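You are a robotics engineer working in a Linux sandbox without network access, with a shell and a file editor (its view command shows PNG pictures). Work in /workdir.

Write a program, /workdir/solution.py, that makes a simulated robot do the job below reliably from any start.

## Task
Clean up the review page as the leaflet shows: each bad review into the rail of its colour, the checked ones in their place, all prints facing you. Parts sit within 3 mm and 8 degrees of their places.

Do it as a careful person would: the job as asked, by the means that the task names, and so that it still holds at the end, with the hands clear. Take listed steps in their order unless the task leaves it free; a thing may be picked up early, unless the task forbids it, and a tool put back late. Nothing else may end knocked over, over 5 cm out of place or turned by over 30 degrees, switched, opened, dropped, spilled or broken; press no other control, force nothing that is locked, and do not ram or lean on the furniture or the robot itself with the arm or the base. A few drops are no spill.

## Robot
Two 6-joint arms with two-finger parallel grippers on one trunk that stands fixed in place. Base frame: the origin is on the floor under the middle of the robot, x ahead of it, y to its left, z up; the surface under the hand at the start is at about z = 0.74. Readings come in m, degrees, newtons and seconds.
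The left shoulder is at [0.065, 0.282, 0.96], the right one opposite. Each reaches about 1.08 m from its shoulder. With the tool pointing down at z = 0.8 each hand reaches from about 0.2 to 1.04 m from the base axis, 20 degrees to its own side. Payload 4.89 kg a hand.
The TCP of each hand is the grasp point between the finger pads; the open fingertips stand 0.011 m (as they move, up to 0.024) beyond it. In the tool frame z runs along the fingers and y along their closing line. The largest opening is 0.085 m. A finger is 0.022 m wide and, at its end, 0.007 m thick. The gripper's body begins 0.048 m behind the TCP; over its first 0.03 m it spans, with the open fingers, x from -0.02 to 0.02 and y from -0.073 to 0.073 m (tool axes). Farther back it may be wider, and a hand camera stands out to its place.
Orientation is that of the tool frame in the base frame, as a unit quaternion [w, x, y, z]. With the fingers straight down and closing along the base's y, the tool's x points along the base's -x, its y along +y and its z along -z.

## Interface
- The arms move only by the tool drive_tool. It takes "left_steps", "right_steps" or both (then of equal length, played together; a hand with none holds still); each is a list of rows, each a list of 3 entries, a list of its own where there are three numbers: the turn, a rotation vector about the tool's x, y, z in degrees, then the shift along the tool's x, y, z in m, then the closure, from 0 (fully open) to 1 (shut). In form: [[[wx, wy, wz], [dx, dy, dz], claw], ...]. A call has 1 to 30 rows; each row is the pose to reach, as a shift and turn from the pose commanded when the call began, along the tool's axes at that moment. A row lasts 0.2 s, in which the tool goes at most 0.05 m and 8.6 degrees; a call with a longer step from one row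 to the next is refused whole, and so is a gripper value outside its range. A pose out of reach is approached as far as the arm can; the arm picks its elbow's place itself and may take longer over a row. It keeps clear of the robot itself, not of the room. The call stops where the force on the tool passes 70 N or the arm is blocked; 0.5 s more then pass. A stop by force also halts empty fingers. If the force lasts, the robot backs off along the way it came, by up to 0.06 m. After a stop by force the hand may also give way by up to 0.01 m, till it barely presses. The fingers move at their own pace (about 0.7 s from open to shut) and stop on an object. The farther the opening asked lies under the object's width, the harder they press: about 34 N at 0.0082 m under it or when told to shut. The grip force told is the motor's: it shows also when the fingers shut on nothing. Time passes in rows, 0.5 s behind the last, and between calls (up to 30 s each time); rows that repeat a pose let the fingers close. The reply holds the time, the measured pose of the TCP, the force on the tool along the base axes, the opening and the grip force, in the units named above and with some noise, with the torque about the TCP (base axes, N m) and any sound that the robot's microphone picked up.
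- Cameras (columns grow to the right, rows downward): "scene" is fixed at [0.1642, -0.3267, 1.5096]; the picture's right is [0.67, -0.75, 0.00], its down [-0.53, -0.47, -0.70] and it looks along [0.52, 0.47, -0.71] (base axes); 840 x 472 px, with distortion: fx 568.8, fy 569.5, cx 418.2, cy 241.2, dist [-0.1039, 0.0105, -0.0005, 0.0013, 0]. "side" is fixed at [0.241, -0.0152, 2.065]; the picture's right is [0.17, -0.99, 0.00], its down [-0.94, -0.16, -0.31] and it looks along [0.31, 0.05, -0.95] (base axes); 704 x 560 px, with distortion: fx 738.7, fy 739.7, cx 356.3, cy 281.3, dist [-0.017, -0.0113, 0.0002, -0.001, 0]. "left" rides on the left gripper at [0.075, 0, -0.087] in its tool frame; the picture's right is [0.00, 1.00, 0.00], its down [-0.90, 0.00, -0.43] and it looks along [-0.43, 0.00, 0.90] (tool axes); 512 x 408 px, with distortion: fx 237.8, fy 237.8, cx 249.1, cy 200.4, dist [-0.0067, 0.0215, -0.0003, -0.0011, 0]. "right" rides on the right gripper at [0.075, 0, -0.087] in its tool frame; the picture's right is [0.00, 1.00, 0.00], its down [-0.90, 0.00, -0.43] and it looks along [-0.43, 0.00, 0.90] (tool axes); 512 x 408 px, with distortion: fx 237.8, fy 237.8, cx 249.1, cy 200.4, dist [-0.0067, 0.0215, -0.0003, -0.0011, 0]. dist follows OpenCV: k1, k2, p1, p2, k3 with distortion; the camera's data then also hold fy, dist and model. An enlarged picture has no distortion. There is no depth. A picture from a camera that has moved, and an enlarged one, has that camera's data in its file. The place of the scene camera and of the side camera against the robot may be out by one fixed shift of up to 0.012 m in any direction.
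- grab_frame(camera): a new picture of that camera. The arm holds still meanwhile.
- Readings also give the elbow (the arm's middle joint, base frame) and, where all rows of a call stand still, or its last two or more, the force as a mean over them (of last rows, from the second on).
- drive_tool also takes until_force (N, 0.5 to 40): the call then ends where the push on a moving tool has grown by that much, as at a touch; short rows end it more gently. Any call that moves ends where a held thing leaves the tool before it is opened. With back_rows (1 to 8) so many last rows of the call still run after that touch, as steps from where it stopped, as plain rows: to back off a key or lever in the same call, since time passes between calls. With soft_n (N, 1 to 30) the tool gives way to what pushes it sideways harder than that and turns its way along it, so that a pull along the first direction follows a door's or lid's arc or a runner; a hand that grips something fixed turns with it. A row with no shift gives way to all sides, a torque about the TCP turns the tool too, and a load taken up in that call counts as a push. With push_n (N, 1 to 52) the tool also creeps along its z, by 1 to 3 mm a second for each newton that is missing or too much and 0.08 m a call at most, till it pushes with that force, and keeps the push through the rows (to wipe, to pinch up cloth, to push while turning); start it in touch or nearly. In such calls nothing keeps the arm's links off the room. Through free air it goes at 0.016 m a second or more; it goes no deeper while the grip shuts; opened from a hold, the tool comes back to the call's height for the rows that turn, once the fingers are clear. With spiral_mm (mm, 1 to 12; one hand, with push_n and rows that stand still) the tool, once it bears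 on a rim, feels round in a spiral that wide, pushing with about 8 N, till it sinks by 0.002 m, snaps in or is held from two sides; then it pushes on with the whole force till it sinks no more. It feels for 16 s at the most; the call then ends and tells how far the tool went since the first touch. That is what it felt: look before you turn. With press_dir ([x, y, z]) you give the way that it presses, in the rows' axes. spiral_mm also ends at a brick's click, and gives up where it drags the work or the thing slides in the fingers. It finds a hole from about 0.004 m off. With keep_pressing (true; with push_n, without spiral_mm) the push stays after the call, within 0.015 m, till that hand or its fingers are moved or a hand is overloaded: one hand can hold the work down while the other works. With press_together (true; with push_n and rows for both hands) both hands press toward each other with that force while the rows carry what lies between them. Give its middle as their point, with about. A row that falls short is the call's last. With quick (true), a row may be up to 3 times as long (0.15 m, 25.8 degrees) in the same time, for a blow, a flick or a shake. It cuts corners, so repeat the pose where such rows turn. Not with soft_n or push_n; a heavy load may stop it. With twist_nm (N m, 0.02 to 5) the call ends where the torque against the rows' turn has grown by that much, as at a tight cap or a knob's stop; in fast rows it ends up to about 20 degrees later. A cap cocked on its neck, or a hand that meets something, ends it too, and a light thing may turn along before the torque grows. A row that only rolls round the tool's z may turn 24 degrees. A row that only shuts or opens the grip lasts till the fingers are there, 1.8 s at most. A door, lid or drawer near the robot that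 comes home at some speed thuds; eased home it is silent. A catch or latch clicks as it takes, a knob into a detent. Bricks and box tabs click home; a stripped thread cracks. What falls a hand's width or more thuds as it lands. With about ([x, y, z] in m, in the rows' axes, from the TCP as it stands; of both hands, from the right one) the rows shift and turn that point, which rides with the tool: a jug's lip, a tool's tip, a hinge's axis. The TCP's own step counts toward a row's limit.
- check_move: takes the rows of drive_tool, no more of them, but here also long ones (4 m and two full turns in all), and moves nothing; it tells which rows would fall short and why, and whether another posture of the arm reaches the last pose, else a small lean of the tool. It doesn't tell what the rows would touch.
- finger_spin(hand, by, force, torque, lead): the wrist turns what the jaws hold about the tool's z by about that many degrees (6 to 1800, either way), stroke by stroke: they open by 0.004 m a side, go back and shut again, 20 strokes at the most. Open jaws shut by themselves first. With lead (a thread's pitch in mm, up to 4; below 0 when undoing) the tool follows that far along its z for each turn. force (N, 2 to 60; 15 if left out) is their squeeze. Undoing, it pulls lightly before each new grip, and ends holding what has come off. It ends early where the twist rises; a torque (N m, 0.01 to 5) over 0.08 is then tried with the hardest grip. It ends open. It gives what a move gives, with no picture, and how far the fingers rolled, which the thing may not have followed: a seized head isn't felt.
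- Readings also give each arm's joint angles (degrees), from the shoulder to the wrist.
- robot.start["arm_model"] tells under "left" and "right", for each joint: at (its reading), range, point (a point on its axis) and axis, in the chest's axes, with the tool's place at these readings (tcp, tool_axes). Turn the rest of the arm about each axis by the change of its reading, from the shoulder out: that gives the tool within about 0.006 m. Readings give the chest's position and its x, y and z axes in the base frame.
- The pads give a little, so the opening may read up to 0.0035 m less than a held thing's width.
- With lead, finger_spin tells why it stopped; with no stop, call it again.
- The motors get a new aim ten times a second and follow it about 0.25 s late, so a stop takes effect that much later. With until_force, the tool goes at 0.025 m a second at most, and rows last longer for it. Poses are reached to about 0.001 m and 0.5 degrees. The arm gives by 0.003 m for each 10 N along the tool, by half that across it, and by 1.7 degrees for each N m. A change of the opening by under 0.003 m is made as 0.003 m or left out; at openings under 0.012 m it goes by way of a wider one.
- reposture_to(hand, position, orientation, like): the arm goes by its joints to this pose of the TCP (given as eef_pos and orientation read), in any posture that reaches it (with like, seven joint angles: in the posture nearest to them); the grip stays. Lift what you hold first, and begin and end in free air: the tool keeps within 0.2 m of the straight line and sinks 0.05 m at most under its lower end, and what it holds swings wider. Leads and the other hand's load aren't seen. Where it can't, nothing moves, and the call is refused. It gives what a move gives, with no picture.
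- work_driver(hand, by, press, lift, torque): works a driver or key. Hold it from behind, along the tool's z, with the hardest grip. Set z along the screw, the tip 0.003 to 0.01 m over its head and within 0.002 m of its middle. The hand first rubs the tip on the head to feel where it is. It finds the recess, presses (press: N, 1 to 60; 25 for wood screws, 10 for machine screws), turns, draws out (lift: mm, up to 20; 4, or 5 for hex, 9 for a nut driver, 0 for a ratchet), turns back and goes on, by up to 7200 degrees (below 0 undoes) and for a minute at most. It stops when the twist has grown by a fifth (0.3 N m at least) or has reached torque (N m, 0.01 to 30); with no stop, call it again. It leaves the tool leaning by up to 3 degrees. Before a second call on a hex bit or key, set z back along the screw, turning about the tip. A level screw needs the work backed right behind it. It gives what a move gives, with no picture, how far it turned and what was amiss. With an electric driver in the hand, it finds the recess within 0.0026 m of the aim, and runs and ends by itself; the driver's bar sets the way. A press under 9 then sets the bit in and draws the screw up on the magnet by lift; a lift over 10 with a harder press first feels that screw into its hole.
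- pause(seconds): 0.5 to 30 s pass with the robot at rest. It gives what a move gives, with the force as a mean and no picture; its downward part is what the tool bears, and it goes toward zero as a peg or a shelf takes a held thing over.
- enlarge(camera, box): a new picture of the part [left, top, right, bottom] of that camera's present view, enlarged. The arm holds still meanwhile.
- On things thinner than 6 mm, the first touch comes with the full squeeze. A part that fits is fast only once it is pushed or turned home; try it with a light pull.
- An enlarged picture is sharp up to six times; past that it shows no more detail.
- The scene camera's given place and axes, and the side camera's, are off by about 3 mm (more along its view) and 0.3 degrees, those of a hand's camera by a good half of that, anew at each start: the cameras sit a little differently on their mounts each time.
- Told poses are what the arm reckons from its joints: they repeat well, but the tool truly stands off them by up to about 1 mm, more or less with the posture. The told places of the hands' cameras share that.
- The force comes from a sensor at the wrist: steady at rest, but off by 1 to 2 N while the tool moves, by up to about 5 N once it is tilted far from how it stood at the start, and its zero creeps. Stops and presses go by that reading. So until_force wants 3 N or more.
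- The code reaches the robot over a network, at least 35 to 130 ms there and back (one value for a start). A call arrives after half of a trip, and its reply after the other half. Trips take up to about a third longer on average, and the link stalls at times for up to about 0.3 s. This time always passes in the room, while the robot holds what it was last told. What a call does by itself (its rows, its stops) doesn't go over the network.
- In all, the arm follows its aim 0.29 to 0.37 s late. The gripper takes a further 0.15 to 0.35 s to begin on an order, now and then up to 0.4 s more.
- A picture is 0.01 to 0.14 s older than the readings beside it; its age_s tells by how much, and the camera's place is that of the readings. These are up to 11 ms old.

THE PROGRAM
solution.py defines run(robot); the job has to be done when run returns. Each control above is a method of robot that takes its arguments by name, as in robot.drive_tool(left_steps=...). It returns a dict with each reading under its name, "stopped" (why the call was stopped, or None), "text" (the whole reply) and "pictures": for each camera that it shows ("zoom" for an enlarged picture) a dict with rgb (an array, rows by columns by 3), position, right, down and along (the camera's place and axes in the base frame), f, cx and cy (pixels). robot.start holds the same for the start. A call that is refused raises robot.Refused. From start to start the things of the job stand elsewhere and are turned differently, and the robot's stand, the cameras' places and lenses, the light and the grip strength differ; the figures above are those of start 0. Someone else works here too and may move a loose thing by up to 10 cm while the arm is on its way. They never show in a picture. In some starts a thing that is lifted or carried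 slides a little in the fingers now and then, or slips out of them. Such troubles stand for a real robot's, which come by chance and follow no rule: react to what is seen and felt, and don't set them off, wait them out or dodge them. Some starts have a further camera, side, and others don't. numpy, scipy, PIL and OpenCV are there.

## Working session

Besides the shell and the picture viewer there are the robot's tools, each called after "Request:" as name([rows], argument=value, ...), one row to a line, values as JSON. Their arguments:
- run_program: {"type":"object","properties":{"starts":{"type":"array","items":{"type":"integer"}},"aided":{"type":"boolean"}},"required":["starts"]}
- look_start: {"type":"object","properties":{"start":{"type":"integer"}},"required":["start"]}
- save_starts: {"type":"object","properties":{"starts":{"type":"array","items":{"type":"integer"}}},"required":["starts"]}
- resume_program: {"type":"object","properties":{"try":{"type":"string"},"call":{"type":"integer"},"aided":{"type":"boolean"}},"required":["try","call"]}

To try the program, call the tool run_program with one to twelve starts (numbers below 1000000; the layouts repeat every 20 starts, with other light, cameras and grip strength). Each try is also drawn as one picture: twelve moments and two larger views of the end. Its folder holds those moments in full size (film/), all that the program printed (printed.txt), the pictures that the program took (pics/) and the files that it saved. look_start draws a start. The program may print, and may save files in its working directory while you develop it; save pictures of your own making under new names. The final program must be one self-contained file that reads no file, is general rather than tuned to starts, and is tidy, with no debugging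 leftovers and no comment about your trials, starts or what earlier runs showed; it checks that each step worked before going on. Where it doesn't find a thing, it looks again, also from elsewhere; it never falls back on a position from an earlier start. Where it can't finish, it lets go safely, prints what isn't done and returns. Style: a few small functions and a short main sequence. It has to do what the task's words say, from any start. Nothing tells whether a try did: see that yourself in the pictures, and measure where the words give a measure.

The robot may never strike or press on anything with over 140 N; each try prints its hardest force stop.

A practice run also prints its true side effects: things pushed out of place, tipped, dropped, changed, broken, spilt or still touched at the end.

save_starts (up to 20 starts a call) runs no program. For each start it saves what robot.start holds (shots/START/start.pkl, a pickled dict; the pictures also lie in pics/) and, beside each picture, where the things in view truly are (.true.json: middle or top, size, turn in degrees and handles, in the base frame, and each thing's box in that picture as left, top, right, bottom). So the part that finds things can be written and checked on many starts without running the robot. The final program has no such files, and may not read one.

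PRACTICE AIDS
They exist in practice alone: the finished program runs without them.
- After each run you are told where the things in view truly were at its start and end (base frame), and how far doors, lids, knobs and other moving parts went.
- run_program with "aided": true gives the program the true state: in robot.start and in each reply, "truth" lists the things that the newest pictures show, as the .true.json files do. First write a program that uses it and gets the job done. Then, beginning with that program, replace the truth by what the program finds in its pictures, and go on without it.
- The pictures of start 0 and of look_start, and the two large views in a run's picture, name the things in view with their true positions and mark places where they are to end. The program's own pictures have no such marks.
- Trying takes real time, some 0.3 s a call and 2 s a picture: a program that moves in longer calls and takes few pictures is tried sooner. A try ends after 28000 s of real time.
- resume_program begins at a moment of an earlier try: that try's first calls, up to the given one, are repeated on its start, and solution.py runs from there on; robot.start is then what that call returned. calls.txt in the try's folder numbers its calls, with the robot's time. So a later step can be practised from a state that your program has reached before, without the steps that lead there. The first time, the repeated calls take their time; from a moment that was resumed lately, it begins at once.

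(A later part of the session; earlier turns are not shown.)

```bash
cd /workdir && sed -n '481,1100p' main.py
```

```text
    for goal in goals:
        start, yaw = path[-1], heading(goal) - heading(path[-1])
        rest, shift = turn_of(inv(spin(yaw) @ start) @ goal), goal[:3, 3] - start[:3, 3]
        count = int(max(np.linalg.norm(shift) / pace, (abs(yaw) + np.degrees(np.linalg.norm(rest))) / 8) + 0.99)
        for part in np.arange(1, count + 1) / count:
            path.append(spin(part * yaw) @ start @ frame(turn=part * rest))
            path[-1][:3, 3] = start[:3, 3] + part * shift
    return path[1:] or [goals[-1]]


def overhead(start, goal, obstacles):
    """The corners of a way from start to goal over the tops of all tiles, if need be in front of the obstacles.

    Gives them and whether that way is clear."""
    if np.linalg.norm((goal - start)[:2, 3]) < 0.008 and abs(goal - start)[:3, :3].max() < 0.1:
        return [goal], True
    height = max(TRAVEL_Z, min(start[2, 3], goal[2, 3]))
    tops = [up(max(height - pose[2, 3], 0)) @ pose for pose in (start, goal)]
    for back in (0, 0.1, 0.2):
        corners = [tops[0], *(frame((-back, 0, 0)) @ top for top in tops), tops[1]]
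        room = [box for pose in straight_path(tops[0], corners, 0.03) for box in hand_solids(pose, TILE[1])]
        if not obstacles or clearance(room, obstacles) > 0.005:
            return corners + [goal], True
    return corners + [goal], False


class Hand:
    def __init__(self, robot, name, side):
        self.robot, self.name, self.side, self.claw = robot, name, side, 0.0
        self.mount = np.eye(4)  # from the camera's told pose to its true one
        self.obstacles = []  # what stands higher than the hand travels
        self.held = None  # the pose of the tile last taken, in the tool's frame
        self.read(robot.start)

    def read(self, reply):
        w, x, y, z = reply[self.name + "_orientation"]
        self.tool = frame(reply[self.name + "_eef_pos"], Rotation.from_quat([x, y, z, w]).as_rotvec())
        self.aim = self.tool.copy()  # what the arm was last told, as far as that is known
        self.width = reply[self.name + "_width"]
        self.stopped = reply["stopped"] or ("out of reach" if "out of reach" in reply["text"] else None)

    def steps(self, poses):
        rows, last = [], np.zeros(3)
        for step in inv(self.aim) @ np.array(poses):
            turn = np.degrees(turn_of(step))
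            last = turn if np.linalg.norm(turn - last) < 180 else turn * (1 - 360 / np.linalg.norm(turn))
            rows.append([last.tolist(), step[:3, 3].tolist(), self.claw])
        return {self.name + "_steps": rows}

    def drive(self, poses, **options):
        start = self.tool
        self.read(self.robot.drive_tool(**self.steps(poses), **options))
        if not self.stopped and "push_n" not in options and abs(self.tool - start).max() < 0.08:
            self.aim[:3, 3] = (self.tool[:3, 3] + poses[-1][:3, 3]) / 2

    def move(self, *goals, pace=0.035, **options):
        path = straight_path(self.aim, goals, pace) + ([] if options else [goals[-1]])
        for first in range(0, len(path), 20):
            self.drive(path[first:first + 20], **options)
            if self.stopped:
                break
        return not self.stopped

    def travel(self, goal, opening=None):
        self.claw = self.claw if opening is None else 1 - opening / OPENING
        if not self.move(*overhead(self.tool, goal, self.obstacles)[0]):
            raise Trouble(f"the {self.name} arm's move ended early: {self.stopped}")

    def carry(self, goal):
        if self.holds():
            self.travel(goal)
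        if not self.holds():
            raise Trouble("the tile has left the fingers")

    def reaches(self, *goals):
        """Whether the arm can travel to these poses in turn, with a little to spare."""
        corners = [self.tool]
        for goal in goals:
            way, clear = overhead(corners[-1], goal, self.obstacles)
            if not clear:
                return False
            corners += [*way, frame((0.005, 0, 0)) @ goal, goal]
        path = straight_path(self.tool, corners[1:], 0.1)
        poses = [path[k] for k in np.linspace(0, len(path) - 1, min(len(path), 30)).round().astype(int)]
        return "fall short" not in self.robot.check_move(**self.steps(poses))["text"]

    def grip(self, opening):
        self.claw = 1 - opening / OPENING
        self.drive([self.aim] * 2)

    def holds(self):
        return self.claw == 1 and self.width > 0.006

    def look(self, box=None):
        if box is None:
            return View(self.robot.grab_frame(camera=self.name)["pictures"][self.name], self)
        return View(self.robot.enlarge(camera=self.name, box=box)["pictures"]["zoom"], self)

    def park(self):
        self.travel(tool_at((0.48, 0.56 * self.side, 1.08), 0))


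class Desk:
    """The two hands, of which one works while the other keeps away, and what is known of the things."""

    def __init__(self, robot):
        self.hand, self.idle = Hand(robot, "left", 1), Hand(robot, "right", -1)
        self.page, self.holder = Rack("page", PAGE_PLATE, PAGE_RAILS), Rack("holder", HOLDER_PLATE, HOLDER_RAILS)
        self.leaflet = Leaflet()
        self.slots = self.page.slots + self.holder.slots
        self.stocked = self.page.slots[7:] + self.holder.slots
        for slot in self.stocked:
            slot.colour = "unread"
        self.last_seen = None  # where a tile last left a hand
        self.failed = []  # poses of the tool in which a loose tile couldn't be taken

    def swap(self):
        self.hand.park()
        self.hand, self.idle = self.idle, self.hand

    def hands(self):
        """The working hand; then, if asked for, the other one in its stead."""
        yield self.hand
        self.swap()
        yield self.hand

    def hand_for(self, *goals):
        for hand in self.hands():
            if hand.reaches(*goals):
                return hand
        raise Trouble("neither arm reaches there")

    def views_from(self, poses):
        """Views from these poses: first those that the working hand reaches, then the other one's."""
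        for _ in self.hands():
            left_over = []
            for pose in poses:
                if self.hand.reaches(pose):
                    self.hand.travel(pose, OPENING)
                    yield self.hand.look()
                else:
                    left_over.append(pose)
            poses = left_over
            if not poses:
                return

    def solids(self):
        table = frame((0.7, 0, TABLE_Z - 0.05)), (2, 2, 0.1), None
        return [table] + [box for thing in (self.leaflet, self.page, self.holder) for box in thing.solids(thing.pose)]

    def misses(self, colour):
        """Whether a tile of this colour sits in no slot."""
        return sum(slot.colour == colour for slot in self.slots) < sum(slot.due == colour for slot in self.slots)


# ---------------------------------------------------------------- finding the racks and reading the tiles

def find_rack(desk, rack, near):
    """Search for a rack from places high above the table, round the point near which it is expected."""
    known = [] if rack is desk.page else desk.page.solids(desk.page.pose)
    places = [(-0.08, 0, 1.02), (-0.03, -0.1, 1.08), (-0.1, 0.12, 1.08), (-0.16, -0.05, 1.0), (0, 0, 1.15)]
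    fits = [(None, 0)]
    for view in desk.views_from([tool_at(np.add(place, (*near, 0)), 0) for place in places]):
        fits += [fit_on_table(rack, guess, [view], (0.01, 0.006, 0.003, 0.002), known) for guess in rack_guesses(view, rack.patches(), known)]
        print("find", rack.name, max(fits, key=lambda fit: fit[1])[0][:3, 3].round(4), np.round([f[1] for f in fits[-8:]], 2))  # DEV
        if max(support for _, support in fits) > 0.65:
            break
    pose, support = max(fits, key=lambda fit: fit[1])
    if support < 0.45:
        raise Trouble(f"the {rack.name} can't be found")
    rack.pose = pose


def calibrate(hand, page):
    """Measure the page, and how the camera sits on the hand, from three sides."""
    guess, edges, views = page.pose, page.edges(), []
    for yaw, height in ((-90, 0.19), (0, 0.23), (90, 0.18)):
        hand.travel(guess @ tool_at((-0.05, 0.065 + 0.095 * hand.side, height), yaw))
        views += [hand.look(), hand.look(MIDDLE_BOX)]

    def model(values):
        hand.mount = frame(values[4:7], values[7:])
        page.pose = guess @ frame(values[:3], (0, 0, values[3]))
        return apply(page.pose, edges), page.solids(page.pose)

    spread = [0.01, 0.01, 0.001, 0.05] + 3 * [0.002] + 3 * [0.004]
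    values, support = fit_edges(model, spread, views, (0.006, 0.004, 0.002, 0.001, 0.001))
    model(values)
    print("calibrate", hand.name, page.pose[:3, 3].round(4), (values * 1000).round(2), round(support, 2))  # DEV
    if support < 0.5:
        raise Trouble("the page isn't where it seemed to be")
    return views[::2]


def find_leaflet(desk, views):
    """Place the leaflet behind the page where its bright card stands out best from the table."""
    leaflet, page = desk.leaflet, desk.page.solids(desk.page.pose)
    rims = [np.concatenate([grid(0, np.linspace(-0.19, 0.19, 12), -out),
                            *grid(0, np.array([-1, 1]) * (leaflet.width / 2 + out), np.linspace(0.02, 0.12, 6))])
            for out in (-0.007, 0.009)]
    guesses = [desk.page.pose @ frame((x, y, 0)) @ spin(yaw) for x, y, yaw in itertools.product(
        np.arange(0.06, 0.2, 0.01), np.arange(-0.12, 0.2, 0.012), range(-18, 19, 3))]
    points, score = np.array([apply(guess @ leaflet.lean, rims) for guess in guesses]), 0
    for view in views:
        inside, outside = view.sample(view.rgb.min(axis=2), view.project(points)).swapaxes(0, 1)
        score = score + (view.sees(points).all(axis=1) * np.clip(inside - outside, -25, 25)).sum(axis=1)
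    leaflet.pose, support = fit_on_table(leaflet, guesses[score.argmax()], views, (0.008, 0.005, 0.003), page)
    print("leaflet", (leaflet.pose @ frame((0.0935, 0, 0)))[:2, 3].round(3), round(heading(leaflet.pose), 1), round(support, 2))  # DEV
    desk.hand.obstacles = desk.idle.obstacles = leaflet.solids(leaflet.pose)


def relocate(rack, view, hidden_by=()):
    """Measure a rack anew in a close view. False if it isn't where it was."""
    pose, support = fit_on_table(rack, rack.pose, [view], (0.004, 0.002, 0.001), hidden_by)
    print("  relocate", rack.name, ((inv(rack.pose) @ pose)[:2, 3] * 1000).round(2), round(heading(pose), 2), round(support, 2))  # DEV
    if support > 0.55:
        rack.pose = pose
    return support > 0.55


def approach(desk, slot, offset, opening):
    """Bring a hand to this pose in the slot's frame, and see from there that the rack is still in its place."""
    for _ in range(3):
        hand = desk.hand_for(slot.pose @ offset)
        hand.travel(slot.pose @ offset, opening)
        view = hand.look()
        if relocate(slot.rack, view) or slot.rack is desk.page:
            return view
        find_rack(desk, slot.rack, slot.rack.pose[:2, 3])
    raise Trouble(f"the {slot.rack.name} doesn't show where it should")


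def read_slot(desk, slot):
    """Note the colour and the facing of the tile in a slot."""
    approach(desk, slot, FRONT_VIEW, OPENING)
    view = desk.hand.look(FACE_BOX)
    slot.colour, slot.reversed = colour_of(view, slot.pose), print_contrast(view, slot.pose) < PRINTED
    print("read", slot.rack.name, slot.seat[:2, 3].round(3), slot.colour, round(print_contrast(view, slot.pose), 3))  # DEV
    return view


def survey(desk):
    """Find the racks and the leaflet, calibrate both cameras and read all tiles."""
    desk.idle.park()
    find_rack(desk, desk.page, IN_FRONT)
    views = calibrate(desk.hand, desk.page)
    desk.swap()
    find_leaflet(desk, views + calibrate(desk.hand, desk.page))
    find_rack(desk, desk.holder, desk.page.pose[:2, 3] - (0.05, 0.27))
    for slot in desk.stocked[::-1]:
        read_slot(desk, slot)
    desk.swap()


# ---------------------------------------------------------------- taking and leaving a tile

def take(hand, tile, grip=GRIP, width=TILE[0], spare=SPARE):
    """Grip a tile across this width, with the tool at grip in the tile's frame, and lift it."""
    hand.travel(tile @ grip @ up(-APPROACH), width + spare)
    if not hand.move(tile @ grip, until_force=6, pace=0.008):
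        if np.linalg.norm((hand.tool - tile @ grip)[:3, 3]) > 0.003:
            raise Trouble("the fingers met something on their way round the tile")
        hand.move(hand.tool @ up(-0.002))
    hand.grip(0)
    hand.held = inv(hand.tool) @ tile
    if not -0.005 < hand.width - width < spare - 0.005:
        hand.grip(width + spare)
        raise Trouble("the fingers didn't close on the tile")
    hand.move(up(0.025) @ hand.tool, pace=0.008)


def release(desk):
    hand = desk.hand
    desk.last_seen = hand.tool[:3, 3]
    hand.grip(min(hand.width + SPARE, OPENING))
    hand.move(hand.tool @ up(-APPROACH), pace=0.015)


def take_from(desk, source):
    """Take the tile out of a slot, the hand turned so that it holds the print on the usual side."""
    flip = spin(180 * source.reversed)
    view = approach(desk, source, flip @ HOVER, TILE[0] + SPARE)
    desk.last_seen = source.pose[:3, 3]
    if colour_of(view, source.pose) != source.colour:
        source.colour = None
        raise Trouble("the tile has left its slot")
    take(desk.hand, source.pose @ flip)
    source.colour = None


def insert(desk, slot):
    """Measure the held tile beside its slot, push it in, let go and check it."""
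    hand = desk.hand
    for attempt in range(4):
        beside = frame((-0.034, 0, 0)) @ slot.pose @ GRIP
        hand.carry(up(TRAVEL_Z - beside[2, 3]) @ beside)
        hand.held = inv(hand.tool) @ measure_held(hand.look(HELD_BOX), hand.tool @ hand.held, slot.due)
        hand.carry(slot.pose @ up(SLOT[2] + 0.018) @ inv(hand.held))
        relocate(slot.rack, hand.look(), [(hand.tool @ hand.held, TILE + 0.002, None)])
        goal = slot.pose @ inv(hand.held)
        if hand.move(up(SLOT[2] + 0.004) @ goal, until_force=5, pace=0.004):
            print("  over", ((inv(slot.pose) @ hand.tool @ hand.held)[:3, 3] * 1000).round(2))  # DEV
            hand.move(up(-0.003) @ goal, until_force=5, pace=0.003)
        print("  pushed", ((inv(slot.pose) @ hand.tool @ hand.held)[:3, 3] * 1000).round(2))  # DEV
        if attempt and hand.holds() and hand.tool[2, 3] > goal[2, 3] + SLOT[2] / 2:
            hand.drive([hand.tool] * 3, push_n=8, spiral_mm=2.5)
            print("  spiral", ((inv(slot.pose) @ hand.tool @ hand.held)[:3, 3] * 1000).round(2))  # DEV
        if hand.holds() and hand.tool[2, 3] < goal[2, 3] + SLOT[2] / 2:
            release(desk)
            return check_seated(desk, slot)
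        hand.move(up(0.02) @ hand.tool, pace=0.008)
    raise Trouble(f"the {slot.due} tile doesn't go into its slot")


def check_seated(desk, slot):
    """See that the tile sits down in its slot with the print to the front."""
    slot.colour = slot.due
    view = read_slot(desk, slot)
    done, slot.colour = slot.done, None
    distance, angle = misfit(view, slot.pose, desk.solids())
    if not done or distance > 0.003 or angle > 8:
        raise Trouble(f"the {slot.due} tile doesn't sit right")
    slot.colour = slot.due


# ---------------------------------------------------------------- a tile that lies loose

def search_views(desk):
    """Views of the table: from close by where a tile was last seen, then from farther up, by whichever arm reaches."""
    places = [(desk.last_seen[:2] - (0.02, 0), 0.04, (90, -90))] if desk.last_seen is not None else []
    places += [(desk.page.pose[:2, 3] + (x, y), height, yaws) for x, y, height, yaws in (
        (-0.06, 0.24, 0.08, (-90, 90)), (-0.06, 0.0, 0.08, (90, -90)), (-0.06, -0.27, 0.08, (-90, 90)),
        (0.04, -0.36, 0.16, (0, -45)), (0.04, 0.42, 0.16, (0, 45)), (-0.1, 0.1, 0.22, (0, 90, -90)))]
    return desk.views_from([tool_at((*place, TRAVEL_Z + height), yaw) for place, height, yaws in places for yaw in yaws])


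def look_round(desk, spot):
    """Enlarged views of a spot from up to three sides."""
    views = []
    for hand in desk.hands():
        for yaw in (90, 0, -90, -45, 45):
            poses = (tool_at((*spot[:2], TRAVEL_Z), yaw) @ frame((back, 0, 0)) for back in (0.08, 0.16))
            for pose in itertools.islice(filter(hand.reaches, poses), 1):
                hand.travel(pose, OPENING)
                column, row = hand.look().project(spot).round()
                views.append(hand.look([int(column - 85), int(row - 68), int(column + 85), int(row + 68)]))
            if len(views) == 3:
                return views
    return views


def find_loose(desk, colour):
    """Search for a tile of this colour outside the slots. Gives the poses that it may have."""
    solids, examined = desk.solids(), []
    for view in search_views(desk):
        for spot in stray_spots(view, colour, desk):
            if any(np.linalg.norm(spot - other) < 0.025 for other in examined):
                continue
            examined.append(spot)
            views = look_round(desk, spot)
            if len(views) < 2:
                continue
            tile, share, support = fit_loose(views, colour, spot, solids, [slot.pose for slot in desk.slots if not slot.colour])
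            print("  loose", colour, spot.round(3), tile[:3, 3].round(4), tile[:3, :3].T.round(2).tolist(), round(share, 2), round(support, 2))  # DEV
            if share > 0.35 and support > 0.5:
                desk.last_seen = tile[:3, 3]
                return ways_round(views, tile, solids)
    raise Trouble(f"a {colour} tile can't be found")


def in_range(tool):
    return tilt(tool) < MOST_TILT and abs(heading(tool)) < MOST_HEADING


def fits_there(tool, solids, width, spare=SPARE):
    return in_range(tool) and all(clearance(hand_solids(tool @ up(-back), width, spare), solids) > 0.0015 for back in (0, APPROACH))


def deepest_hold(tile, squared, way, axis, solids):
    """The deepest grip along this way that has room, if the jaws bear well enough there to square the tile up."""
    width = TILE[axis]
    faces = np.moveaxis(grid(*[(-half, half) if k == axis else np.arange(0.001 - half, half, 0.002)
                               for k, half in enumerate(TILE / 2)]), axis, 0).reshape(2, -1, 3)
    for depth in np.arange(0.004, 0.05, 0.002):
        grip = way @ up(-depth)
        x, y, z = np.moveaxis(apply(inv(squared @ grip) @ tile, faces), -1, 0)
        between = (abs(x) < 0.011) & (z < fingertip(width))
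        bearing = between.sum(axis=1).min() * 0.002 ** 2
        if bearing < (0.0002 if axis == 0 else 0.00005):
            return None
        spare = 2 * abs(y[between]).max() - width + SPARE
        if width + spare < OPENING and fits_there(squared @ grip, solids, width, spare):
            return bearing, (squared, grip, width, spare)


def holds_on(tile, solids, skew):
    """Ways to grip a tile where it lies, the jaws askew by up to so many degrees: area that bears, what take needs."""
    for axis, across in enumerate((spin(90), np.eye(4), spin(90, axis=0))):
        for angle, roll, _ in itertools.product(range(0, 360, 15), (0, 180), range(1 + skew // 2)):
            squared = tile @ frame(turn=np.radians(skew) * random.uniform(-1, 1, 3))
            way = across @ spin(angle, axis=1) @ spin(roll) @ frame((skew * random.uniform(-0.0005, 0.0005), 0, 0))
            hold = in_range(squared @ way) and deepest_hold(tile, squared, way, axis, solids)
            if hold:
                yield hold


def rests(desk):
    """Poses for a tile on the free spots from which it can be taken and turned further upright: cost, pose."""
    found, solids = [], desk.solids()
    for axis, quarters in ((0, 0), (0, 1), (0, -1), (0, 2), (0, -2), (1, 1), (1, -1)):
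        side = spin(90 * quarters, axis)
        next_grip = spin(45 * np.sign(quarters) - 90 * quarters, axis) @ (GRIP, EDGE_GRIP)[axis]
        for yaw, spot in itertools.product(range(-150, 181, 30), FREE_SPOTS):
            tile = desk.page.pose @ frame((*spot, PLATE_HEIGHT + abs(side[2, :3]) @ TILE / 2)) @ spin(yaw) @ side
            if any(fits_there(tile @ next_grip @ spin(roll), solids, TILE[axis]) for roll in (0, 180 * bool(quarters))):
                unseen = axis == 0 and abs(yaw) > 90  # its print would face away
                found.append((100 * abs(quarters) + 250 * axis + 60 * unseen + abs(yaw) / 30 + 20 * abs(spot[1]), tile))
    return found


def ways_down(places, solids, grip, width):
    """The places that a tile so held can be put on, those that leave least to do first: cost, place."""
    ways = sorted(((cost + max(tilt(place @ grip) - 40, 0), place) for cost, place in places), key=lambda way: way[0])
    return ((cost, place) for cost, place in ways if fits_there(place @ grip, solids, width))


def put_down(desk, place=None):
    """Lower the held tile till it touches: on this place, else on the best in reach, else as it is held."""
    hand = desk.hand
    grip = inv(hand.held)
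    if place is None:
        as_held = hand.tool @ hand.held
        as_held[:3, 3] = apply(desk.page.pose, (*FREE_SPOTS[0], 0.04))
        ways = itertools.islice(ways_down(rests(desk), desk.solids(), grip, hand.width), 30)
        place = next((place for _, place in ways if hand.reaches(place @ grip)), as_held)
    print("  stand", place[:3, 3].round(3), round(heading(place @ grip)), round(tilt(place @ grip)))  # DEV
    hand.carry(up(0.045) @ place @ grip)
    hand.move(up(-0.03) @ place @ grip, until_force=4, pace=0.003)
    print("  stood", ((hand.tool - place @ grip)[:3, 3] * 1000).round(1), hand.width)  # DEV
    release(desk)


def plans_for(desk, tiles, slot, skew):
    """The best things to do with a loose tile: cost, what take needs, where the tile goes."""
    plans, places, solids = [], rests(desk), desk.solids()
    if len(tiles) == 1 and fits_there(tiles[0] @ GRIP, solids, TILE[0]):
        plans.append((-100, (tiles[0], GRIP), up(0.06) @ slot.pose))
    for bearing, (tile, grip, width, spare) in (hold for tile in tiles for hold in holds_on(tile, solids, skew)):
        for cost, place in itertools.islice(ways_down(places, solids, grip, width), 2):
            plans.append((cost + max(tilt(tile @ grip) - 40, 0) - 5e4 * bearing, (tile, grip, width, spare), place))
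    untried = [plan for plan in plans if all(abs(plan[1][0] @ plan[1][1] - tool).max() > 0.1 for tool in desk.failed)]
    return sorted(untried or plans, key=lambda plan: plan[0])[:40]


def recover(desk, slot):
    """Bring a loose tile into its slot, or else put it down so that it is easier to take."""
    tiles = find_loose(desk, slot.due)
    if len(tiles) == 1 and abs(tiles[0] - slot.pose)[:3, 3].max() < 0.003 and abs(tiles[0] - slot.pose).max() < 0.1:
        slot.colour, slot.reversed = slot.due, False
        return
    for skew in (0, 12, 28):
        plans = plans_for(desk, tiles, slot, skew)
        print("  plans", skew, len(plans))  # DEV
        for hand in desk.hands() if plans else ():
            for cost, (tile, grip, *widths), place in plans:
                if hand.reaches(tile @ grip, place @ grip):
                    print("  turn", round(cost), widths, round(heading(tile @ grip)), round(tilt(tile @ grip)), "<", grip[:3, 3].round(3))  # DEV
                    desk.failed.append(tile @ grip)
                    take(hand, tile, grip, *widths)
                    desk.failed.clear()
                    return insert(desk, slot) if grip is GRIP else put_down(desk, place)
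    raise Trouble("the loose tile can't be gripped where it lies")


# ---------------------------------------------------------------- the job

def transfer(desk, sources, slot):
    """Bring one of the tiles in the sources to the slot, or at least to where the other arm can take it."""
    in_reach = (source for hand in desk.hands() for source in sources
                if hand.reaches(source.pose @ spin(180 * source.reversed) @ HOVER, slot.pose @ HOVER))
    source = next(in_reach, sources[0])
    print("move", slot.due, desk.hand.name, source.rack.name, source.seat[:2, 3], source.reversed)  # DEV
    take_from(desk, source)
    if desk.hand.reaches(slot.pose @ HOVER):
        insert(desk, slot)
    else:
        put_down(desk)


def free_hand(desk):
    """Put down what the working hand still holds, or note where it lost a tile."""
    hand = desk.hand
    if hand.holds():
        put_down(desk)
    elif hand.claw == 1:
        desk.last_seen = hand.tool[:3, 3]
        hand.grip(TILE[0] + SPARE)


def fill(desk, slot):
    """Get a tile of the right colour into a slot, trying again after each trouble."""
    troubles = 0
    for _ in range(HANDLINGS):
        sources = [other for other in desk.slots if other.colour == slot.due and not other.done]
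        if slot.done or (slot.colour and slot not in sources) or troubles == TROUBLES:
            return
        try:
            free_hand(desk)
            if not sources or (desk.misses(slot.due) and troubles < TROUBLES - 2):
                recover(desk, slot)
            else:
                transfer(desk, [slot] if slot.colour else sources, slot)
        except Trouble as trouble:
            print("Trouble:", trouble)
            troubles += 1
            desk.hand.move(up(max(TRAVEL_Z - desk.hand.tool[2, 3], 0)) @ desk.hand.tool)


def run(robot):
    desk = Desk(robot)
    try:
        survey(desk)
        for slot in desk.page.slots:
            fill(desk, slot)
        free_hand(desk)
        desk.hand.park()
    except (Trouble, robot.Refused) as trouble:
        print("Given up:", trouble)
    undone = [slot.due for slot in desk.page.slots if not slot.done]
    print("Not done: places for tiles in " + ", ".join(undone) if undone else "Done: all tiles sit in their places.")
```

```bash
cd /workdir && cat devtail.py tr.py replay.py; ls runs | tail -20
```

```text
import pickle as _pickle, time as _time, io as _io, contextlib as _cl, traceback as _tb
_run = run
_DROP = globals().get('_DROP', 0)      # chance of a staged drop per carry
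_MOVE = globals().get('_MOVE', 0)      # chance of a staged error in the holder's believed place
class _Spy:
    def __init__(s, robot):
        s._r = robot; s.start = robot.start; s.Refused = robot.Refused
        s.log = [('start', {}, s._strip(robot.start))]; s.last = robot.start
        s.rng = np.random.default_rng(int(abs(robot.start['left_eef_pos'][0]) * 1e4 + robot.start['pictures']['left']['rgb'].sum()) + globals().get('_SEED', 0)); s.cool = 0
    def _strip(s, r):
        d = {k: v for k, v in r.items() if k != 'pictures'}
        d['pictures'] = {c: {k: v for k, v in p.items() if k != 'rgb'} for c, p in (r.get('pictures') or {}).items()}
        return d
    def _call(s, n, kw):
        if n == 'drive_tool' and _DROP and len(kw) == 1:
            key = next(iter(kw)); rows = kw[key]; h = key[:-6]
            far = [k for k, row in enumerate(rows) if np.hypot(*row[1][:2]) > 0.01]
            if rows[0][2] == 1 and s.last[h + '_width'] > 0.006 and len(far) > 3 and s.cool <= 0 and s.rng.random() < _DROP:
                k = int(s.rng.choice(far)); s.cool = 1
                more = [[r[0], r[1], 1.0 if j < k - 1 else max(1 - s.last[h + '_width'] / 0.085 - 0.1, 0)] for j, r in enumerate(rows[:k + 3])]
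                s._r.drive_tool(**{key: more})
                r = dict(s._r.drive_tool(**{key: [[[0, 0, 0], [0, 0, 0], 1.0]] * 2})); r['stopped'] = 'staged drop'
                return r
        return getattr(s._r, n)(**kw)
    def __getattr__(s, n):
        def f(**kw):
            r = s._call(n, kw)
            if 'left_width' in r: s.last = r
            s.log.append((n, kw, s._strip(r)))
            for line in r.get('text', '').split('\n'):
                if 'heard' in line: print('   ## call', len(s.log) - 1, line)
            if r.get('stopped') and 'changed by as much' not in r['stopped'] and 'sank and bears' not in r['stopped']: print('   ## call', len(s.log) - 1, r['stopped'])
            if r.get('pictures'): print('      pic', len(s.log) - 1)
            return r
        return f
def run(robot):
    spy = _Spy(robot); t0 = _time.process_time(); buf = _io.StringIO()
    g = globals(); fill0, tf0 = g['fill'], g['take_from']
    def fill1(desk, slot):
        spy.cool = 0; return fill0(desk, slot)
    def tf1(desk, source, *a):
        if _MOVE and source.rack is desk.holder and spy.rng.random() < _MOVE:
            d = spy.rng.uniform(-1, 1, 2) * 0.075
            if spy.rng.random() < 0.4: d = np.array([[0.068, 0], [-0.068, 0], [0, 0.062], [0, -0.062], [0.068, 0.031], [-0.068, 0.031]][spy.rng.integers(6)])
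            print('staged move', d.round(3)); desk.holder.pose = desk.holder.pose @ frame((*d, 0))
        return tf0(desk, source, *a)
    g['fill'], g['take_from'] = fill1, tf1
    try:
        with _cl.redirect_stdout(buf):
            try: _run(spy)
            except Exception: print('CRASH', _tb.format_exc())
    finally:
        g['fill'], g['take_from'] = fill0, tf0
        _pickle.dump(spy.log, open('log.pkl', 'wb')); out = buf.getvalue().replace('np.float64', '').replace('np.int64', ''); open('out.txt', 'w').write(out)
        L = out.split('\n')
        print('troubles', sum(l.startswith('Trouble') for l in L), 'staged', out.count('## call') and out.count('staged drop'), 'pushes', out.count('pushed'), 'cpu', round(_time.process_time() - t0), '|', ' | '.join(l[:100] for l in L if l.startswith(('Given', 'Not done', 'Done', 'CRASH'))))
"""Condensed story of the troubles of a run, with the true pose of loose tiles."""
import sys,re,pickle,numpy as np
for run in sys.argv[1:]:
    L=pickle.load(open(run+'/log.pkl','rb')); print('==',run); pic=0; empty=0; out=[]
    for l in open(run+'/out.txt'):
        l=l.strip()
        if l.startswith('pic'): pic=int(l.split()[1]); continue
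        if l.startswith('strays'): empty+=1; continue
        if l.startswith('loose'):
            v=[[float(x) for x in m.split()] for m in re.findall(r'\[([-\d. e]+)\]',l)[:2]]
            T=[t for t in L[pic][2].get('truth',[]) if t['name'].endswith('tile')]
            t=min(T,key=lambda t:np.linalg.norm(np.subtract(t['centre'],v[1])),default=None)
            sh=re.search(r'\]\] (\S+) (\S+)',l).groups()
            out.append(f"\n  @{pic} v{empty} {l.split()[1]} {np.round(v[1],3).tolist()} tilt{t and t['tilt']} err{t and round(1000*np.linalg.norm(np.subtract(t['centre'],v[1])),1)} {sh[0]}/{sh[1]}"); empty=0
        elif l.startswith('contrasts'): out.append('c'+l[10:].replace(' nan','').replace('  ',' '))
        elif l.startswith('plans'): out.append('p'+'/'.join(l.split()[1:]))
        elif l.startswith('turn'): out.append('T'+re.sub(r'(\.\d{3})\d+',r'\1',l[5:]).replace('(','').replace(')','').split('<')[0].strip())
        elif l.startswith('stood'): out.append('S'+re.sub(r'\s+',' ',l[6:]))
        elif l.startswith('pushed'): out.append('in' if float(l.strip(']').split()[-1])<8 else 'rim')
        elif l.startswith('spiral'): out.append('spiral')
        elif l.startswith('Trouble'): out.append('DROP' if 'staged' in l else f'!![{pic}]'+l[9:60])
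        elif l.startswith('##') and 'staged' not in l: out.append('#'+l[8:70])
        elif l.startswith(('Given','CRASH','staged','find holder')): out.append(l[:90])
    print(' '.join(out))
import pickle, glob, os, sys, numpy as np
from PIL import Image
class End(BaseException): pass
class Fake:
    class Refused(Exception): pass
    def __init__(s, run):
        s.L = pickle.load(open(run + '/log.pkl', 'rb')); s.i = 0
        files = sorted(f for f in glob.glob(run + '/pics/*.png') if not os.path.basename(f).startswith('000_'))
        files.sort(key=lambda f: int(os.path.basename(f).split('_')[0]))
        s.files = dict(zip([i for i, (n, kw, r) in enumerate(s.L) if i and r['pictures']], files))
        s.start = s.L[0][2]
        for c, p in s.start['pictures'].items(): p['rgb'] = np.array(Image.open(f'{run}/pics/000_{c}.png').convert('RGB'))
    def get(s, i):
        r = dict(s.L[i][2])
        if i in s.files: r['pictures'] = {c: dict(p, rgb=np.array(Image.open(s.files[i]).convert('RGB'))) for c, p in r['pictures'].items()}
        return r
    def __getattr__(s, n):
        def f(**kw):
            if s.i + 1 >= len(s.L): raise End('log over')
            if s.L[s.i + 1][0] != n:
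                if n == 'drive_tool': return next(s.get(j) for j in range(s.i, -1, -1) if 'left_width' in s.L[j][2])
                j = s.i + 1
                while j < len(s.L) and s.L[j][0] == 'drive_tool': j += 1
                if j >= len(s.L) or s.L[j][0] != n: raise End(f'diverged at {s.i} {n}')
                s.i = j - 1
            s.i += 1
            return s.get(s.i)
        return f
if __name__ == '__main__':
    import main
    try: main.run(Fake(sys.argv[1]))
    except End as e: print(e)
013_start4
013_start9
014_start10
014_start11
014_start14
014_start15
014_start19
014_start5
015_start101
015_start104
015_start107
015_start112
015_start116
015_start119
016_start101
016_start104
016_start122
016_start123
016_start126
016_start128
```

```bash
cd /workdir && python tr.py runs/016_start101 runs/016_start122 runs/016_start128; grep -n -E "misfit|pushed|Trouble|^move|spiral" runs/016_start101/out.txt | cut -c1-160
```

```text
== runs/016_start101
find holder [ 0.5912 -0.1482  0.74  ] [0.85 0.85 0.85 0.86 0.35 0.31 0.46 0.27] in in in in DROP 
  @198 v1 orange [0.647, 0.32, 0.776] tilt180 err1.9 0.82/0.89 c[0.08 0.06 ] p0/4 T-10 [0.05, 0.012] -3 15 S[ 1.1 -0.2 -0.6] 0.0499 
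  @223 v1 orange [0.517, 0.107, 0.776] tilt180 err2.0 0.95/0.83 c[0.02 0.68 0.06 0.03] p0/40 T56 [0.012, 0.012] 30 45 S[0.2 0.1 0.3] 0.012 
  @249 v1 orange [0.517, 0.224, 0.773] tilt90 err2.2 0.96/0.95 c[0.79 0.03 ] p0/40 T-42 [0.012, 0.012] 91 45 S[-0.5 0.4 1.4] 0.012 
  @274 v1 orange [0.514, 0.108, 0.777] tilt0 err1.7 0.92/0.96 c[ 0.69 0.03] p0/40 T-100 [] 90 1 in in rim in in staged move [-0.001  0.013] DROP 
  @389 v1 green [0.605, -0.043, 0.773] tilt90 err0.8 0.79/0.96 c[ 0.05 1.32] p0/20 T4 [0.012, 0.012] -83 31 S[-0.5 -0.4 2.5] 0.012 
  @414 v1 green [0.515, 0.109, 0.777] tilt0 err1.9 0.85/0.91 c[ 1.32 0.05] p0/40 T-100 [] 90 1 in in staged move [ 0.046 -0.007] find holder [ 0.5916 -0.1498  0.74  ] [0.87 0.87 0.87 0.32 0.29 0.28 0.27 0.25] DROP 
  @487 v1 green [0.62, -0.01, 0.777] tilt0 err1.9 0.71/0.91 c[ 1.32 0.05] p0/12 T-12 [0.012, 0.012] 74 30 S[ 0.3 -0.6 0.7] 0.012 
  @512 v1 green [0.515, 0.107, 0.777] tilt0 err1.9 0.84/0.94 c[1.37 0.05 ] p0/40 T-100 [] 91 1 in staged move [-0.068  0.031] find holder [ 0.5922 -0.1497  0.74  ] [0.86 0.86 0.86 0.86 0.39 0.37 0.35 0.31] in #567 heard: thud #567 stopped in row 12 (left hand): the held thing left the too !![561]the left arm's move ended early: stopped in row 12  
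  @584 v1 yellow [0.595, -0.023, 0.754] tilt90 err1.8 0.97/0.73 c[0.03 0.03 ] p0/6 T19 [0.05, 0.012] 88 30 S[-0.5 -0.1 2. ] 0.0499 
  @612 v1 yellow [0.516, 0.107, 0.775] tilt180 err3.1 0.95/0.81 c[0.04 0.04 0.03 0.76] p0/36 T58 [0.012, 0.012] -1 45 S[-0.6 0.7 -0.5] 0.012 #622 stopped in row 5 (left hand): the force on the tool passed 
  @638 v1 yellow [0.518, 0.047, 0.773] tilt90 err1.8 0.97/0.94 c[0.04 0.04 0.74 0.03] p0/40 T-45 [0.012, 0.012] 0 45 S[-0.1 -0.2 -0.2] 0.012 
  @664 v1 yellow [0.515, 0.107, 0.777] tilt0 err1.6 0.97/0.88 c[0.04 0.76 0.03 0.04] p0/40 T-100 [] 121 0 DROP 
  @688 v1 yellow [0.542, 0.108, 0.777] tilt0 err1.6 0.88/0.94 c[0.75 0.03 ] p0/34 T-31 [0.012, 0.012] 90 1 S[ 0.2 -0.5 5.4] 0.012 
  @713 v1 yellow [0.515, 0.107, 0.777] tilt0 err1.2 0.93/0.95 c[ 0.77 0.03] p0/40 T-100 [] 90 1 rim rim spiral staged move [0.    0.062] find holder [ 0.5922 -0.1498  0.74  ] [0.28 0.24 0.3  0.88 0.26 0.3  0.3  0.34] in !![766]the yellow tile doesn't sit right 
  @790 v3 yellow [0.576, 0.045, 0.788] tilt0 err2.1 0.68/0.97 c[ 0.77 ]
== runs/016_start122
find holder [ 0.6102 -0.2986  0.74  ] [0.84 0.84 0.84 0.26 0.83 0.3  0.27 0.47] DROP 
  @117 v1 red [0.637, 0.266, 0.777] tilt0 err1.2 0.79/0.93 c[ 0.05 1.01] p0/8 T-28 [0.05, 0.012] 1 0 S[ 1. -0.6 0.6] 0.0499 
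  @141 v1 red [0.514, -0.042, 0.777] tilt0 err1.4 0.92/0.95 c[ 0.98 0.03] p0/40 T-100 [] 90 1 in DROP 
  @186 v1 red [0.641, 0.152, 0.777] tilt0 err1.0 0.83/0.92 c[1.03 0.11 ] p0/6 T-27 [0.05, 0.012] -1 15 S[ 0.1 -0.9 0.4] 0.0499 
  @210 v1 red [0.512, -0.042, 0.777] tilt0 err0.8 0.93/0.97 c[0.98 0.03 ] p0/40 T-100 [] 91 0 in in in in !![291]the orange tile doesn't sit right 
  @338 v9 orange [0.606, 0.167, 0.799] tilt0 err0.8 0.57/0.91 c[0.78  ] in in staged move [ 0.055 -0.03 ] find holder [ 0.6101 -0.2984  0.74  ] [0.79 0.79 0.8  0.8  0.32 0.25 0.48 0.41] DROP 
  @418 v1 green [0.722, -0.027, 0.752] tilt84 err0.6 0.92/0.78 c[0.02 0.02 ] p0/8 T346 [0.05, 0.012] -54 9 S[ 0.4 -0.5 1.9] 0.0499 
  @442 v1 green [0.515, -0.043, 0.754] tilt90 err0.9 0.98/0.67 c[0.02 0.02 ] p0/20 T6 [0.05, 0.011] 0 46 S[0.2 0.3 1.3] 0.0499 
  @468 v1 green [0.515, -0.042, 0.777] tilt0 err0.8 0.83/0.97 c[ 1.47 0.03] p0/40 T-100 [] 90 1 in staged move [-0.049 -0.042] find holder [ 0.6098 -0.2991  0.74  ] [0.81 0.8  0.8  0.28 0.28 0.28 0.29 0.29] DROP 
  @522 v1 green [0.602, -0.079, 0.775] tilt116 err0.8 0.83/0.88 c[0.02 1.74 ] p0/0 p12/0 p28/2 T199 [0.05, 0.028] 9 19 S[ 0.6 -0.3 -0.5] 0.0513 
  @547 v1 green [0.522, -0.052, 0.754] tilt90 err1.1 0.75/0.81 c[1.39 0.02 ] p0/8 T109 [0.058, 0.012] 35 46 S[-0.4 -0.1 1.2] 0.0581 
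  @573 v1 green [0.513, -0.042, 0.773] tilt90 err0.7 0.78/0.84 c[1.37 0.02 0.04 0.03] p0/40 T-47 [0.012, 0.012] 28 44 S[ 1. -0.2 0.9] 0.0121 
  @599 v1 green [0.515, -0.042, 0.778] tilt0 err1.2 0.87/0.92 c[0.04 1.49 ] p0/40 T-100 [] 90 0 in staged move [-0.032 -0.033] find holder [ 0.6102 -0.2983  0.74  ] [0.89 0.89 0.88 0.89 0.34 0.29 0.25 0.21] rim in DROP 
  @682 v1 green [0.631, -0.223, 0.768] tilt90 err0.5 0.8/0.93 c[1.43 0.03 ] p0/2 T103 [0.058, 0.012] 20 9 S[0.6 0.1 1.1] 0.0581 
  @707 v1 green [0.515, -0.042, 0.774] tilt90 err0.7 0.76/0.87 c[0.04 0.04 0.03 1.44] p0/39 T-46 [0.012, 0.012] 29 45 S[-0.1 -0. 1.6] 0.0121 
  @733 v1 green [0.513, -0.042, 0.778] tilt0 err0.7 0.83/0.94 c[ 0.04 1.48] p0/40 T-100 [] 91 1 in staged move [ 0.047 -0.03 ] find holder [ 0.6101 -0.2987  0.74  ] [0.82 0.82 0.82 0.81 0.3  0.3  0.26 0.24] DROP #770 stopped in row 3 (right hand): the held thing left the too !![824]a yellow tile can't be found !![880]a yellow tile can't be found !![934]a yellow tile can't be found !![990]a yellow tile can't be found staged move [0.    0.062] find holder [ 0.61   -0.2985  0.74  ] [0.85 0.85 0.38 0.29 0.25 0.85 0.21 0.27] rim rim spiral rim spiral rim spiral !![1031]the yellow tile doesn't go into its slot S[ 0.3 -0.2 22.5] 0.0121 staged move [-0.074  0.015] find holder [ 0.6099 -0.2984  0.74  ] [0.15 0.91 0.13 0.14 0.16 0.18 0.16 0.18] in 
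  @1082 v61 yellow [0.514, -0.039, 0.778] tilt0 err1.5 0.64/0.76 c[ 0.62 0.03] p0/40 T-100 [] 90 0 !![1082]the fingers met something on their way round the ti 
  @1102 v1 yellow [0.514, -0.039, 0.779] tilt0 err2.0 0.65/0.77 c[0.03 0.61 ] p0/40 T-58 [0.012, 0.012] 90 31 S[0.3 0.4 2.7] 0.0121 
  @1127 v1 yellow [0.514, -0.038, 0.779] tilt0 err2.2 0.67/0.75 c[0.62 0.03 ] p0/40 T-100 [] 90 0 !![1127]the fingers met something on their way round the ti 
  @1147 v1 yellow [0.514, -0.038, 0.779] tilt0 err1.6 0.66/0.72 c[0.62 0.03 ] p0/40 T-58 [0.012, 0.012] 90 30 S[0.7 0.2 2.2] 0.0121 
  @1172 v1 yellow [0.514, -0.04, 0.778] tilt0 err1.1 0.65/0.76 c[ 0.03 0.72] p0/40 T-100 [] 90 0 !![1172]the fingers met something on their way round the ti 
  @1192 v1 yellow [0.514, -0.04, 0.78] tilt0 err2.7 0.66/0.72 c[0.61 0.03 ] p0/40 T-58 [0.012, 0.012] 90 29 S[0.3 0.3 3.6] 0.0121 
  @1217 v1 yellow [0.514, -0.04, 0.778] tilt0 err1.6 0.66/0.76 c[0.03 0.68 ] p0/40 T-100 [] 90 1 !![1217]the fingers met something on their way round the ti 
  @1237 v1 yellow [0.514, -0.04, 0.779] tilt0 err2.1 0.65/0.76 c[ 0.03 0.59] p0/40 T-58 [0.012, 0.012] 90 30 S[0. 0.4 2.4] 0.0121 
  @1262 v1 yellow [0.514, -0.04, 0.778] tilt0 err1.5 0.63/0.75 c[0.03 0.7  ] p0/40 T-100 [] 90 1 !![1262]the fingers met something on their way round the ti 
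  @1282 v1 yellow [0.514, -0.04, 0.779] tilt0 err2.0 0.65/0.78 c[0.59 0.03 ] p0/40 T-58 [0.012, 0.012] 90 29 S[0.7 0.2 2.3] 0.0121 
  @1307 v1 yellow [0.515, -0.041, 0.779] tilt0 err2.2 0.64/0.73 c[0.03 0.6  ] p0/40 T-100 [] 90 0 !![1307]the fingers met something on their way round the ti 
  @1327 v1 yellow [0.515, -0.041, 0.778] tilt0 err1.8 0.63/0.71 c[0.03 0.62 ] p0/40 T-58 [0.012, 0.012] 90 30 S[0.4 0.1 1.6] 0.0121 
  @1352 v1 yellow [0.514, -0.041, 0.778] tilt0 err1.3 0.65/0.74 c[0.03 0.67 ] p0/40 T-100 [] 89 1 !![1352]the fingers met something on their way round the ti 
  @1372 v1 yellow [0.514, -0.041, 0.778] tilt0 err1.7 0.65/0.77 c[0.62 0.03 ] p0/40 T-58 [0.012, 0.012] 90 30 S[-0. 0.2 2.2] 0.0121 
  @1397 v1 yellow [0.514, -0.041, 0.779] tilt0 err2.3 0.64/0.72 c[0.62 0.03 ] p0/40 T-100 [] 90 0 !![1397]the fingers met something on their way round the ti 
  @1417 v1 yellow [0.514, -0.041, 0.779] tilt0 err1.9 0.65/0.74 c[ 0.04 0.61] p0/40 T-58 [0.012, 0.012] 90 30 S[0.3 0.3 2.4] 0.0121 
  @1442 v1 yellow [0.514, -0.041, 0.779] tilt0 err2.1 0.63/0.73 c[ 0.61 0.03] p0/40 T-100 [] 90 0 !![1442]the fingers met something on their way round the ti 
  @1462 v1 yellow [0.515, -0.041, 0.779] tilt0 err2.0 0.65/0.75 c[ 0.03 0.6 ] p0/40 T-58 [0.012, 0.012] 90 29 S[0.5 0.5 2.4] 0.0121 
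  @1487 v1 yellow [0.515, -0.041, 0.779] tilt0 err1.9 0.64/0.73 c[0.02 0.6  ] p0/40 T-100 [] 90 0 !![1487]the fingers met something on their way round the ti 
  @1507 v1 yellow [0.514, -0.04, 0.778] tilt0 err1.5 0.63/0.76 c[ 0.67 0.03] p0/39 T-58 [0.012, 0.012] 90 31 S[0.8 0.6 2.8] 0.0121 
  @1532 v1 yellow [0.515, -0.041, 0.779] tilt0 err2.0 0.66/0.75 c[ 0.03 0.59] p0/40 T-100 [] 90 1 !![1532]the fingers met something on their way round the ti 
  @1552 v1 yellow [0.515, -0.041, 0.779] tilt0 err2.2 0.65/0.79 c[ 0.03 0.62] p0/40 T-58 [0.012, 0.012] 90 29 S[-0.4 0.4 2.7] 0.0121 
  @1577 v1 yellow [0.514, -0.04, 0.778] tilt0 err1.1 0.64/0.76 c[ 0.03 0.72] p0/40 T-100 [] 90 1 !![1577]the fingers met something on their way round the ti 
  @1597 v1 yellow [0.514, -0.04, 0.779] tilt0 err2.3 0.66/0.77 c[0.03 0.62 ] p0/40 T-58 [0.012, 0.012] 90 31 S[ 0.5 -0.1 3.3] 0.0121 
  @1622 v1 yellow [0.515, -0.043, 0.778] tilt0 err2.2 0.64/0.76 c[ 0.03 0.69] p0/40 T-100 [] 90 0 !![1622]the fingers met something on their way round the ti 
  @1642 v1 yellow [0.515, -0.042, 0.778] tilt0 err1.5 0.66/0.69 c[ 0.73 0.03] p0/40 T-58 [0.012, 0.012] 90 30 S[ 0.2 -0.1 1.1] 0.0121 
  @1667 v1 yellow [0.514, -0.041, 0.778] tilt0 err1.6 0.65/0.76 c[ 0.03 0.69] p0/40 T-100 [] 90 0 !![1667]the fingers met something on their way round the ti
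== runs/016_start128
find holder [ 0.676  -0.2479  0.74  ] [0.84 0.85 0.85 0.39 0.37 0.34 0.34 0.53] DROP S[-0.4 -0.5 35. ] 0.012 
  @117 v1 red [0.561, 0.022, 0.777] tilt0 err1.5 0.91/0.95 c[0.03 0.83 ] p0/40 T-100 [] 90 1 in in DROP 
  @185 v1 red [0.818, 0.203, 0.745] tilt90 err1.3 0.93/0.81 c[0.02 0.02 ] p0/9 T343 [0.05, 0.012] -59 2 S[0.1 0.4 1.3] 0.0504 
  @209 v1 red [0.562, 0.011, 0.754] tilt90 err1.4 0.98/0.76 c[0.02 0.02 ] p0/13 T8 [0.05, 0.012] 0 44 S[ 0.1 -0.1 3. ] 0.05 
  @235 v1 red [0.584, 0.146, 0.775] tiltNone errNone 0.93/0.91 c[0.03 0.05 0.79 0.02] p0/40 T57 [0.012, 0.012] 121 45 S[0.2 0. 3. ] 0.012 
  @261 v1 red [0.562, 0.123, 0.772] tilt90 err1.3 0.93/0.86 c[0.02 0.8  ] p0/40 T-46 [0.012, 0.012] 61 44 S[ 0.1 -0.5 1.2] 0.012 
  @286 v1 red [0.561, 0.008, 0.777] tilt0 err0.8 0.92/0.9 c[ 0.04 0.69] p0/39 T-100 [] 60 0 in in in rim in in staged move [-0.068  0.   ] find holder [ 0.6763 -0.2477  0.74  ] [0.85 0.85 0.86 0.85 0.37 0.35 0.36 0.37] in in rim in staged move [ 0.    -0.062] find holder [ 0.6758 -0.2481  0.74  ] [0.93 0.93 0.93 0.91 0.42 0.33 0.29 0.25] DROP 
  @508 v1 green [0.693, -0.15, 0.754] tilt90 err2.7 0.8/0.78 c[1.15 0.03 ] p0/0 p12/0 p28/0 !![508]the loose tile can't be gripped where it lies 
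  @525 v1 green [0.693, -0.149, 0.754] tilt90 err2.8 0.78/0.83 c[0.02 1.07 ] p0/0 p12/0 p28/0 !![525]the loose tile can't be gripped where it lies 
  @542 v1 green [0.692, -0.15, 0.754] tilt90 err3.0 0.78/0.84 c[0.02 0.98 ] p0/0 p12/0 p28/0 !![542]the loose tile can't be gripped where it lies 
  @559 v1 green [0.693, -0.15, 0.754] tilt90 err2.7 0.79/0.77 c[1.1 0.02 ] p0/0 p12/0 p28/0 !![559]the loose tile can't be gripped where it lies 
  @576 v1 green [0.693, -0.15, 0.754] tilt90 err2.8 0.78/0.84 c[0.02 1.11 ] p0/0 p12/0 p28/0 !![576]the loose tile can't be gripped where it lies 
  @593 v1 green [0.693, -0.149, 0.754] tilt90 err2.8 0.78/0.83 c[1.11 0.02 ] p0/0 p12/0 p28/0 !![593]the loose tile can't be gripped where it lies in in staged move [0.068 0.   ] find holder [ 0.6687 -0.248   0.74  ] [0.61 0.38 0.33 0.35 0.26 0.31 0.24 0.26] find holder [ 0.676  -0.2484  0.74  ] [0.84 0.35 0.84 0.83 0.36 0.36 0.28 0.29] DROP 
  @674 v1 yellow [0.638, -0.197, 0.766] tilt90 err1.1 0.95/0.91 c[0.01 0.02 ] p0/8 T96 [0.058, 0.011] 0 30 S[0.2 0. 1.9] 0.058 
  @698 v1 yellow [0.561, 0.011, 0.773] tilt90 err1.2 0.92/0.93 c[ 0.64 0.02] p0/40 T-41 [0.012, 0.012] 91 44 S[-0.4 -0.1 -0.4] 0.012 
  @724 v1 yellow [0.561, 0.011, 0.776] tilt0 err2.4 0.97/0.91 c[ 0.7 0.02] p0/35 T-100 [] 120 1 in
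76:move red left page [0.    0.093] False
84:  pushed [-0.26  0.02  1.13]
89:  misfit [-0.  -0.6  0.3] [-0.1 -0.6 -0. ] [0.73 0.73 0.46 0.37]
90:move red left page [ 0.    -0.093] False
98:  pushed [ 0.17 -0.11  1.36]
103:  misfit [-0.  -0.2  0.6] [-0.1 -0.4 -0.3] [0.73 0.73 0.43 0.44]
104:move red left page [-0.075  0.   ] False
112:  pushed [ 0.18 -0.07  1.26]
117:  misfit [-0.   0.4  0.9] [ 0.  -0.2 -0.1] [0.76 0.73 0.52 0.5 ]
118:move orange left page [ 0.    -0.031] False
126:  pushed [0.12 0.47 0.79]
131:  misfit [-0.   0.   0.8] [-0.1 -0.8  0.1] [0.73 0.68 0.62 0.69]
132:move orange left page [-0.075  0.062] False
138:Trouble: the left arm's move ended early: staged drop
198:  pushed [ 0.03 -0.45  1.4 ]
203:  misfit [-0.   0.1  0.9] [-0.2 -0.5  0.5] [0.75 0.62 0.73 0.67]
204:move blue left page [0.    0.031] False
212:  pushed [0.12 0.17 1.16]
217:  misfit [-0.   0.   2.5] [-1.  -1.1  0.9] [0.73 0.77 0.77 0.57]
218:move blue left page [-0.075 -0.062] False
226:  pushed [ 0.49 -0.44 15.52]
232:  pushed [0.39 0.02 1.26]
237:  misfit [-0.  -0.1  1. ] [-0.3 -0.7 -0.3] [0.73 0.6  0.67 0.57]
238:move green left holder [-0.068  0.031] False
246:  pushed [ 0.65 -0.01  1.52]
251:  misfit [-0.   0.5  0.9] [-0.2 -0.3 -0.1] [0.76 0.73 0.54 0.54]
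252:move green left holder [ 0.    -0.031] False
257:Trouble: the left arm's move ended early: staged drop
289:  pushed [ 0.41 -0.3   1.17]
294:  misfit [-0. -0.  1.] [-0.2 -0.4  0.1] [1.   0.76 0.46 0.48]
295:move green left holder [0.068 0.062] False
303:  pushed [ 0.24  0.19 -3.17]
308:  misfit [-0.  -0.  -1.6] [ 0.9 -0.3 -0.4] [0.6  0.38 0.46 0.47]
309:move green left holder [ 0.068 -0.062] True
318:Trouble: the left arm's move ended early: staged drop
350:  pushed [0.48 0.33 1.73]
355:  misfit [-0.  -0.5  0.3] [-0.2 -0.6  0.1] [0.72 0.75 0.63 0.59]
356:move yellow left holder [-0.068 -0.031] False
369:  pushed [-0.19 -0.61  1.53]
374:  misfit [-0.   0.5  0.7] [-0.2 -0.6 -0.1] [0.76 0.73 0.46 0.57]
375:move yellow left holder [0.    0.031] True
380:Trouble: the left arm's move ended early: stopped in row 12 (left hand): the held thing left the tool; the commanded pose is now the measured one
437:Trouble: the left arm's move ended early: staged drop
469:  pushed [-0.13 -0.02 14.84]
475:  pushed [ 0.45  0.55 14.2 ]
476:  spiral [-0.61 -1.03  0.5 ]
481:  misfit [-0.   0.   0.4] [ 0.1 -0.6  0.2] [0.79 0.75 0.64 0.71]
482:move yellow left holder [0.068 0.   ] False
495:  pushed [-0.11 -0.26  1.38]
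500:  misfit [-0.   0.2 12.9] [ 0.2 -0.9 -0.1] [0.75 0.76 0.44 0.78]
501:Trouble: the yellow tile doesn't sit right
```

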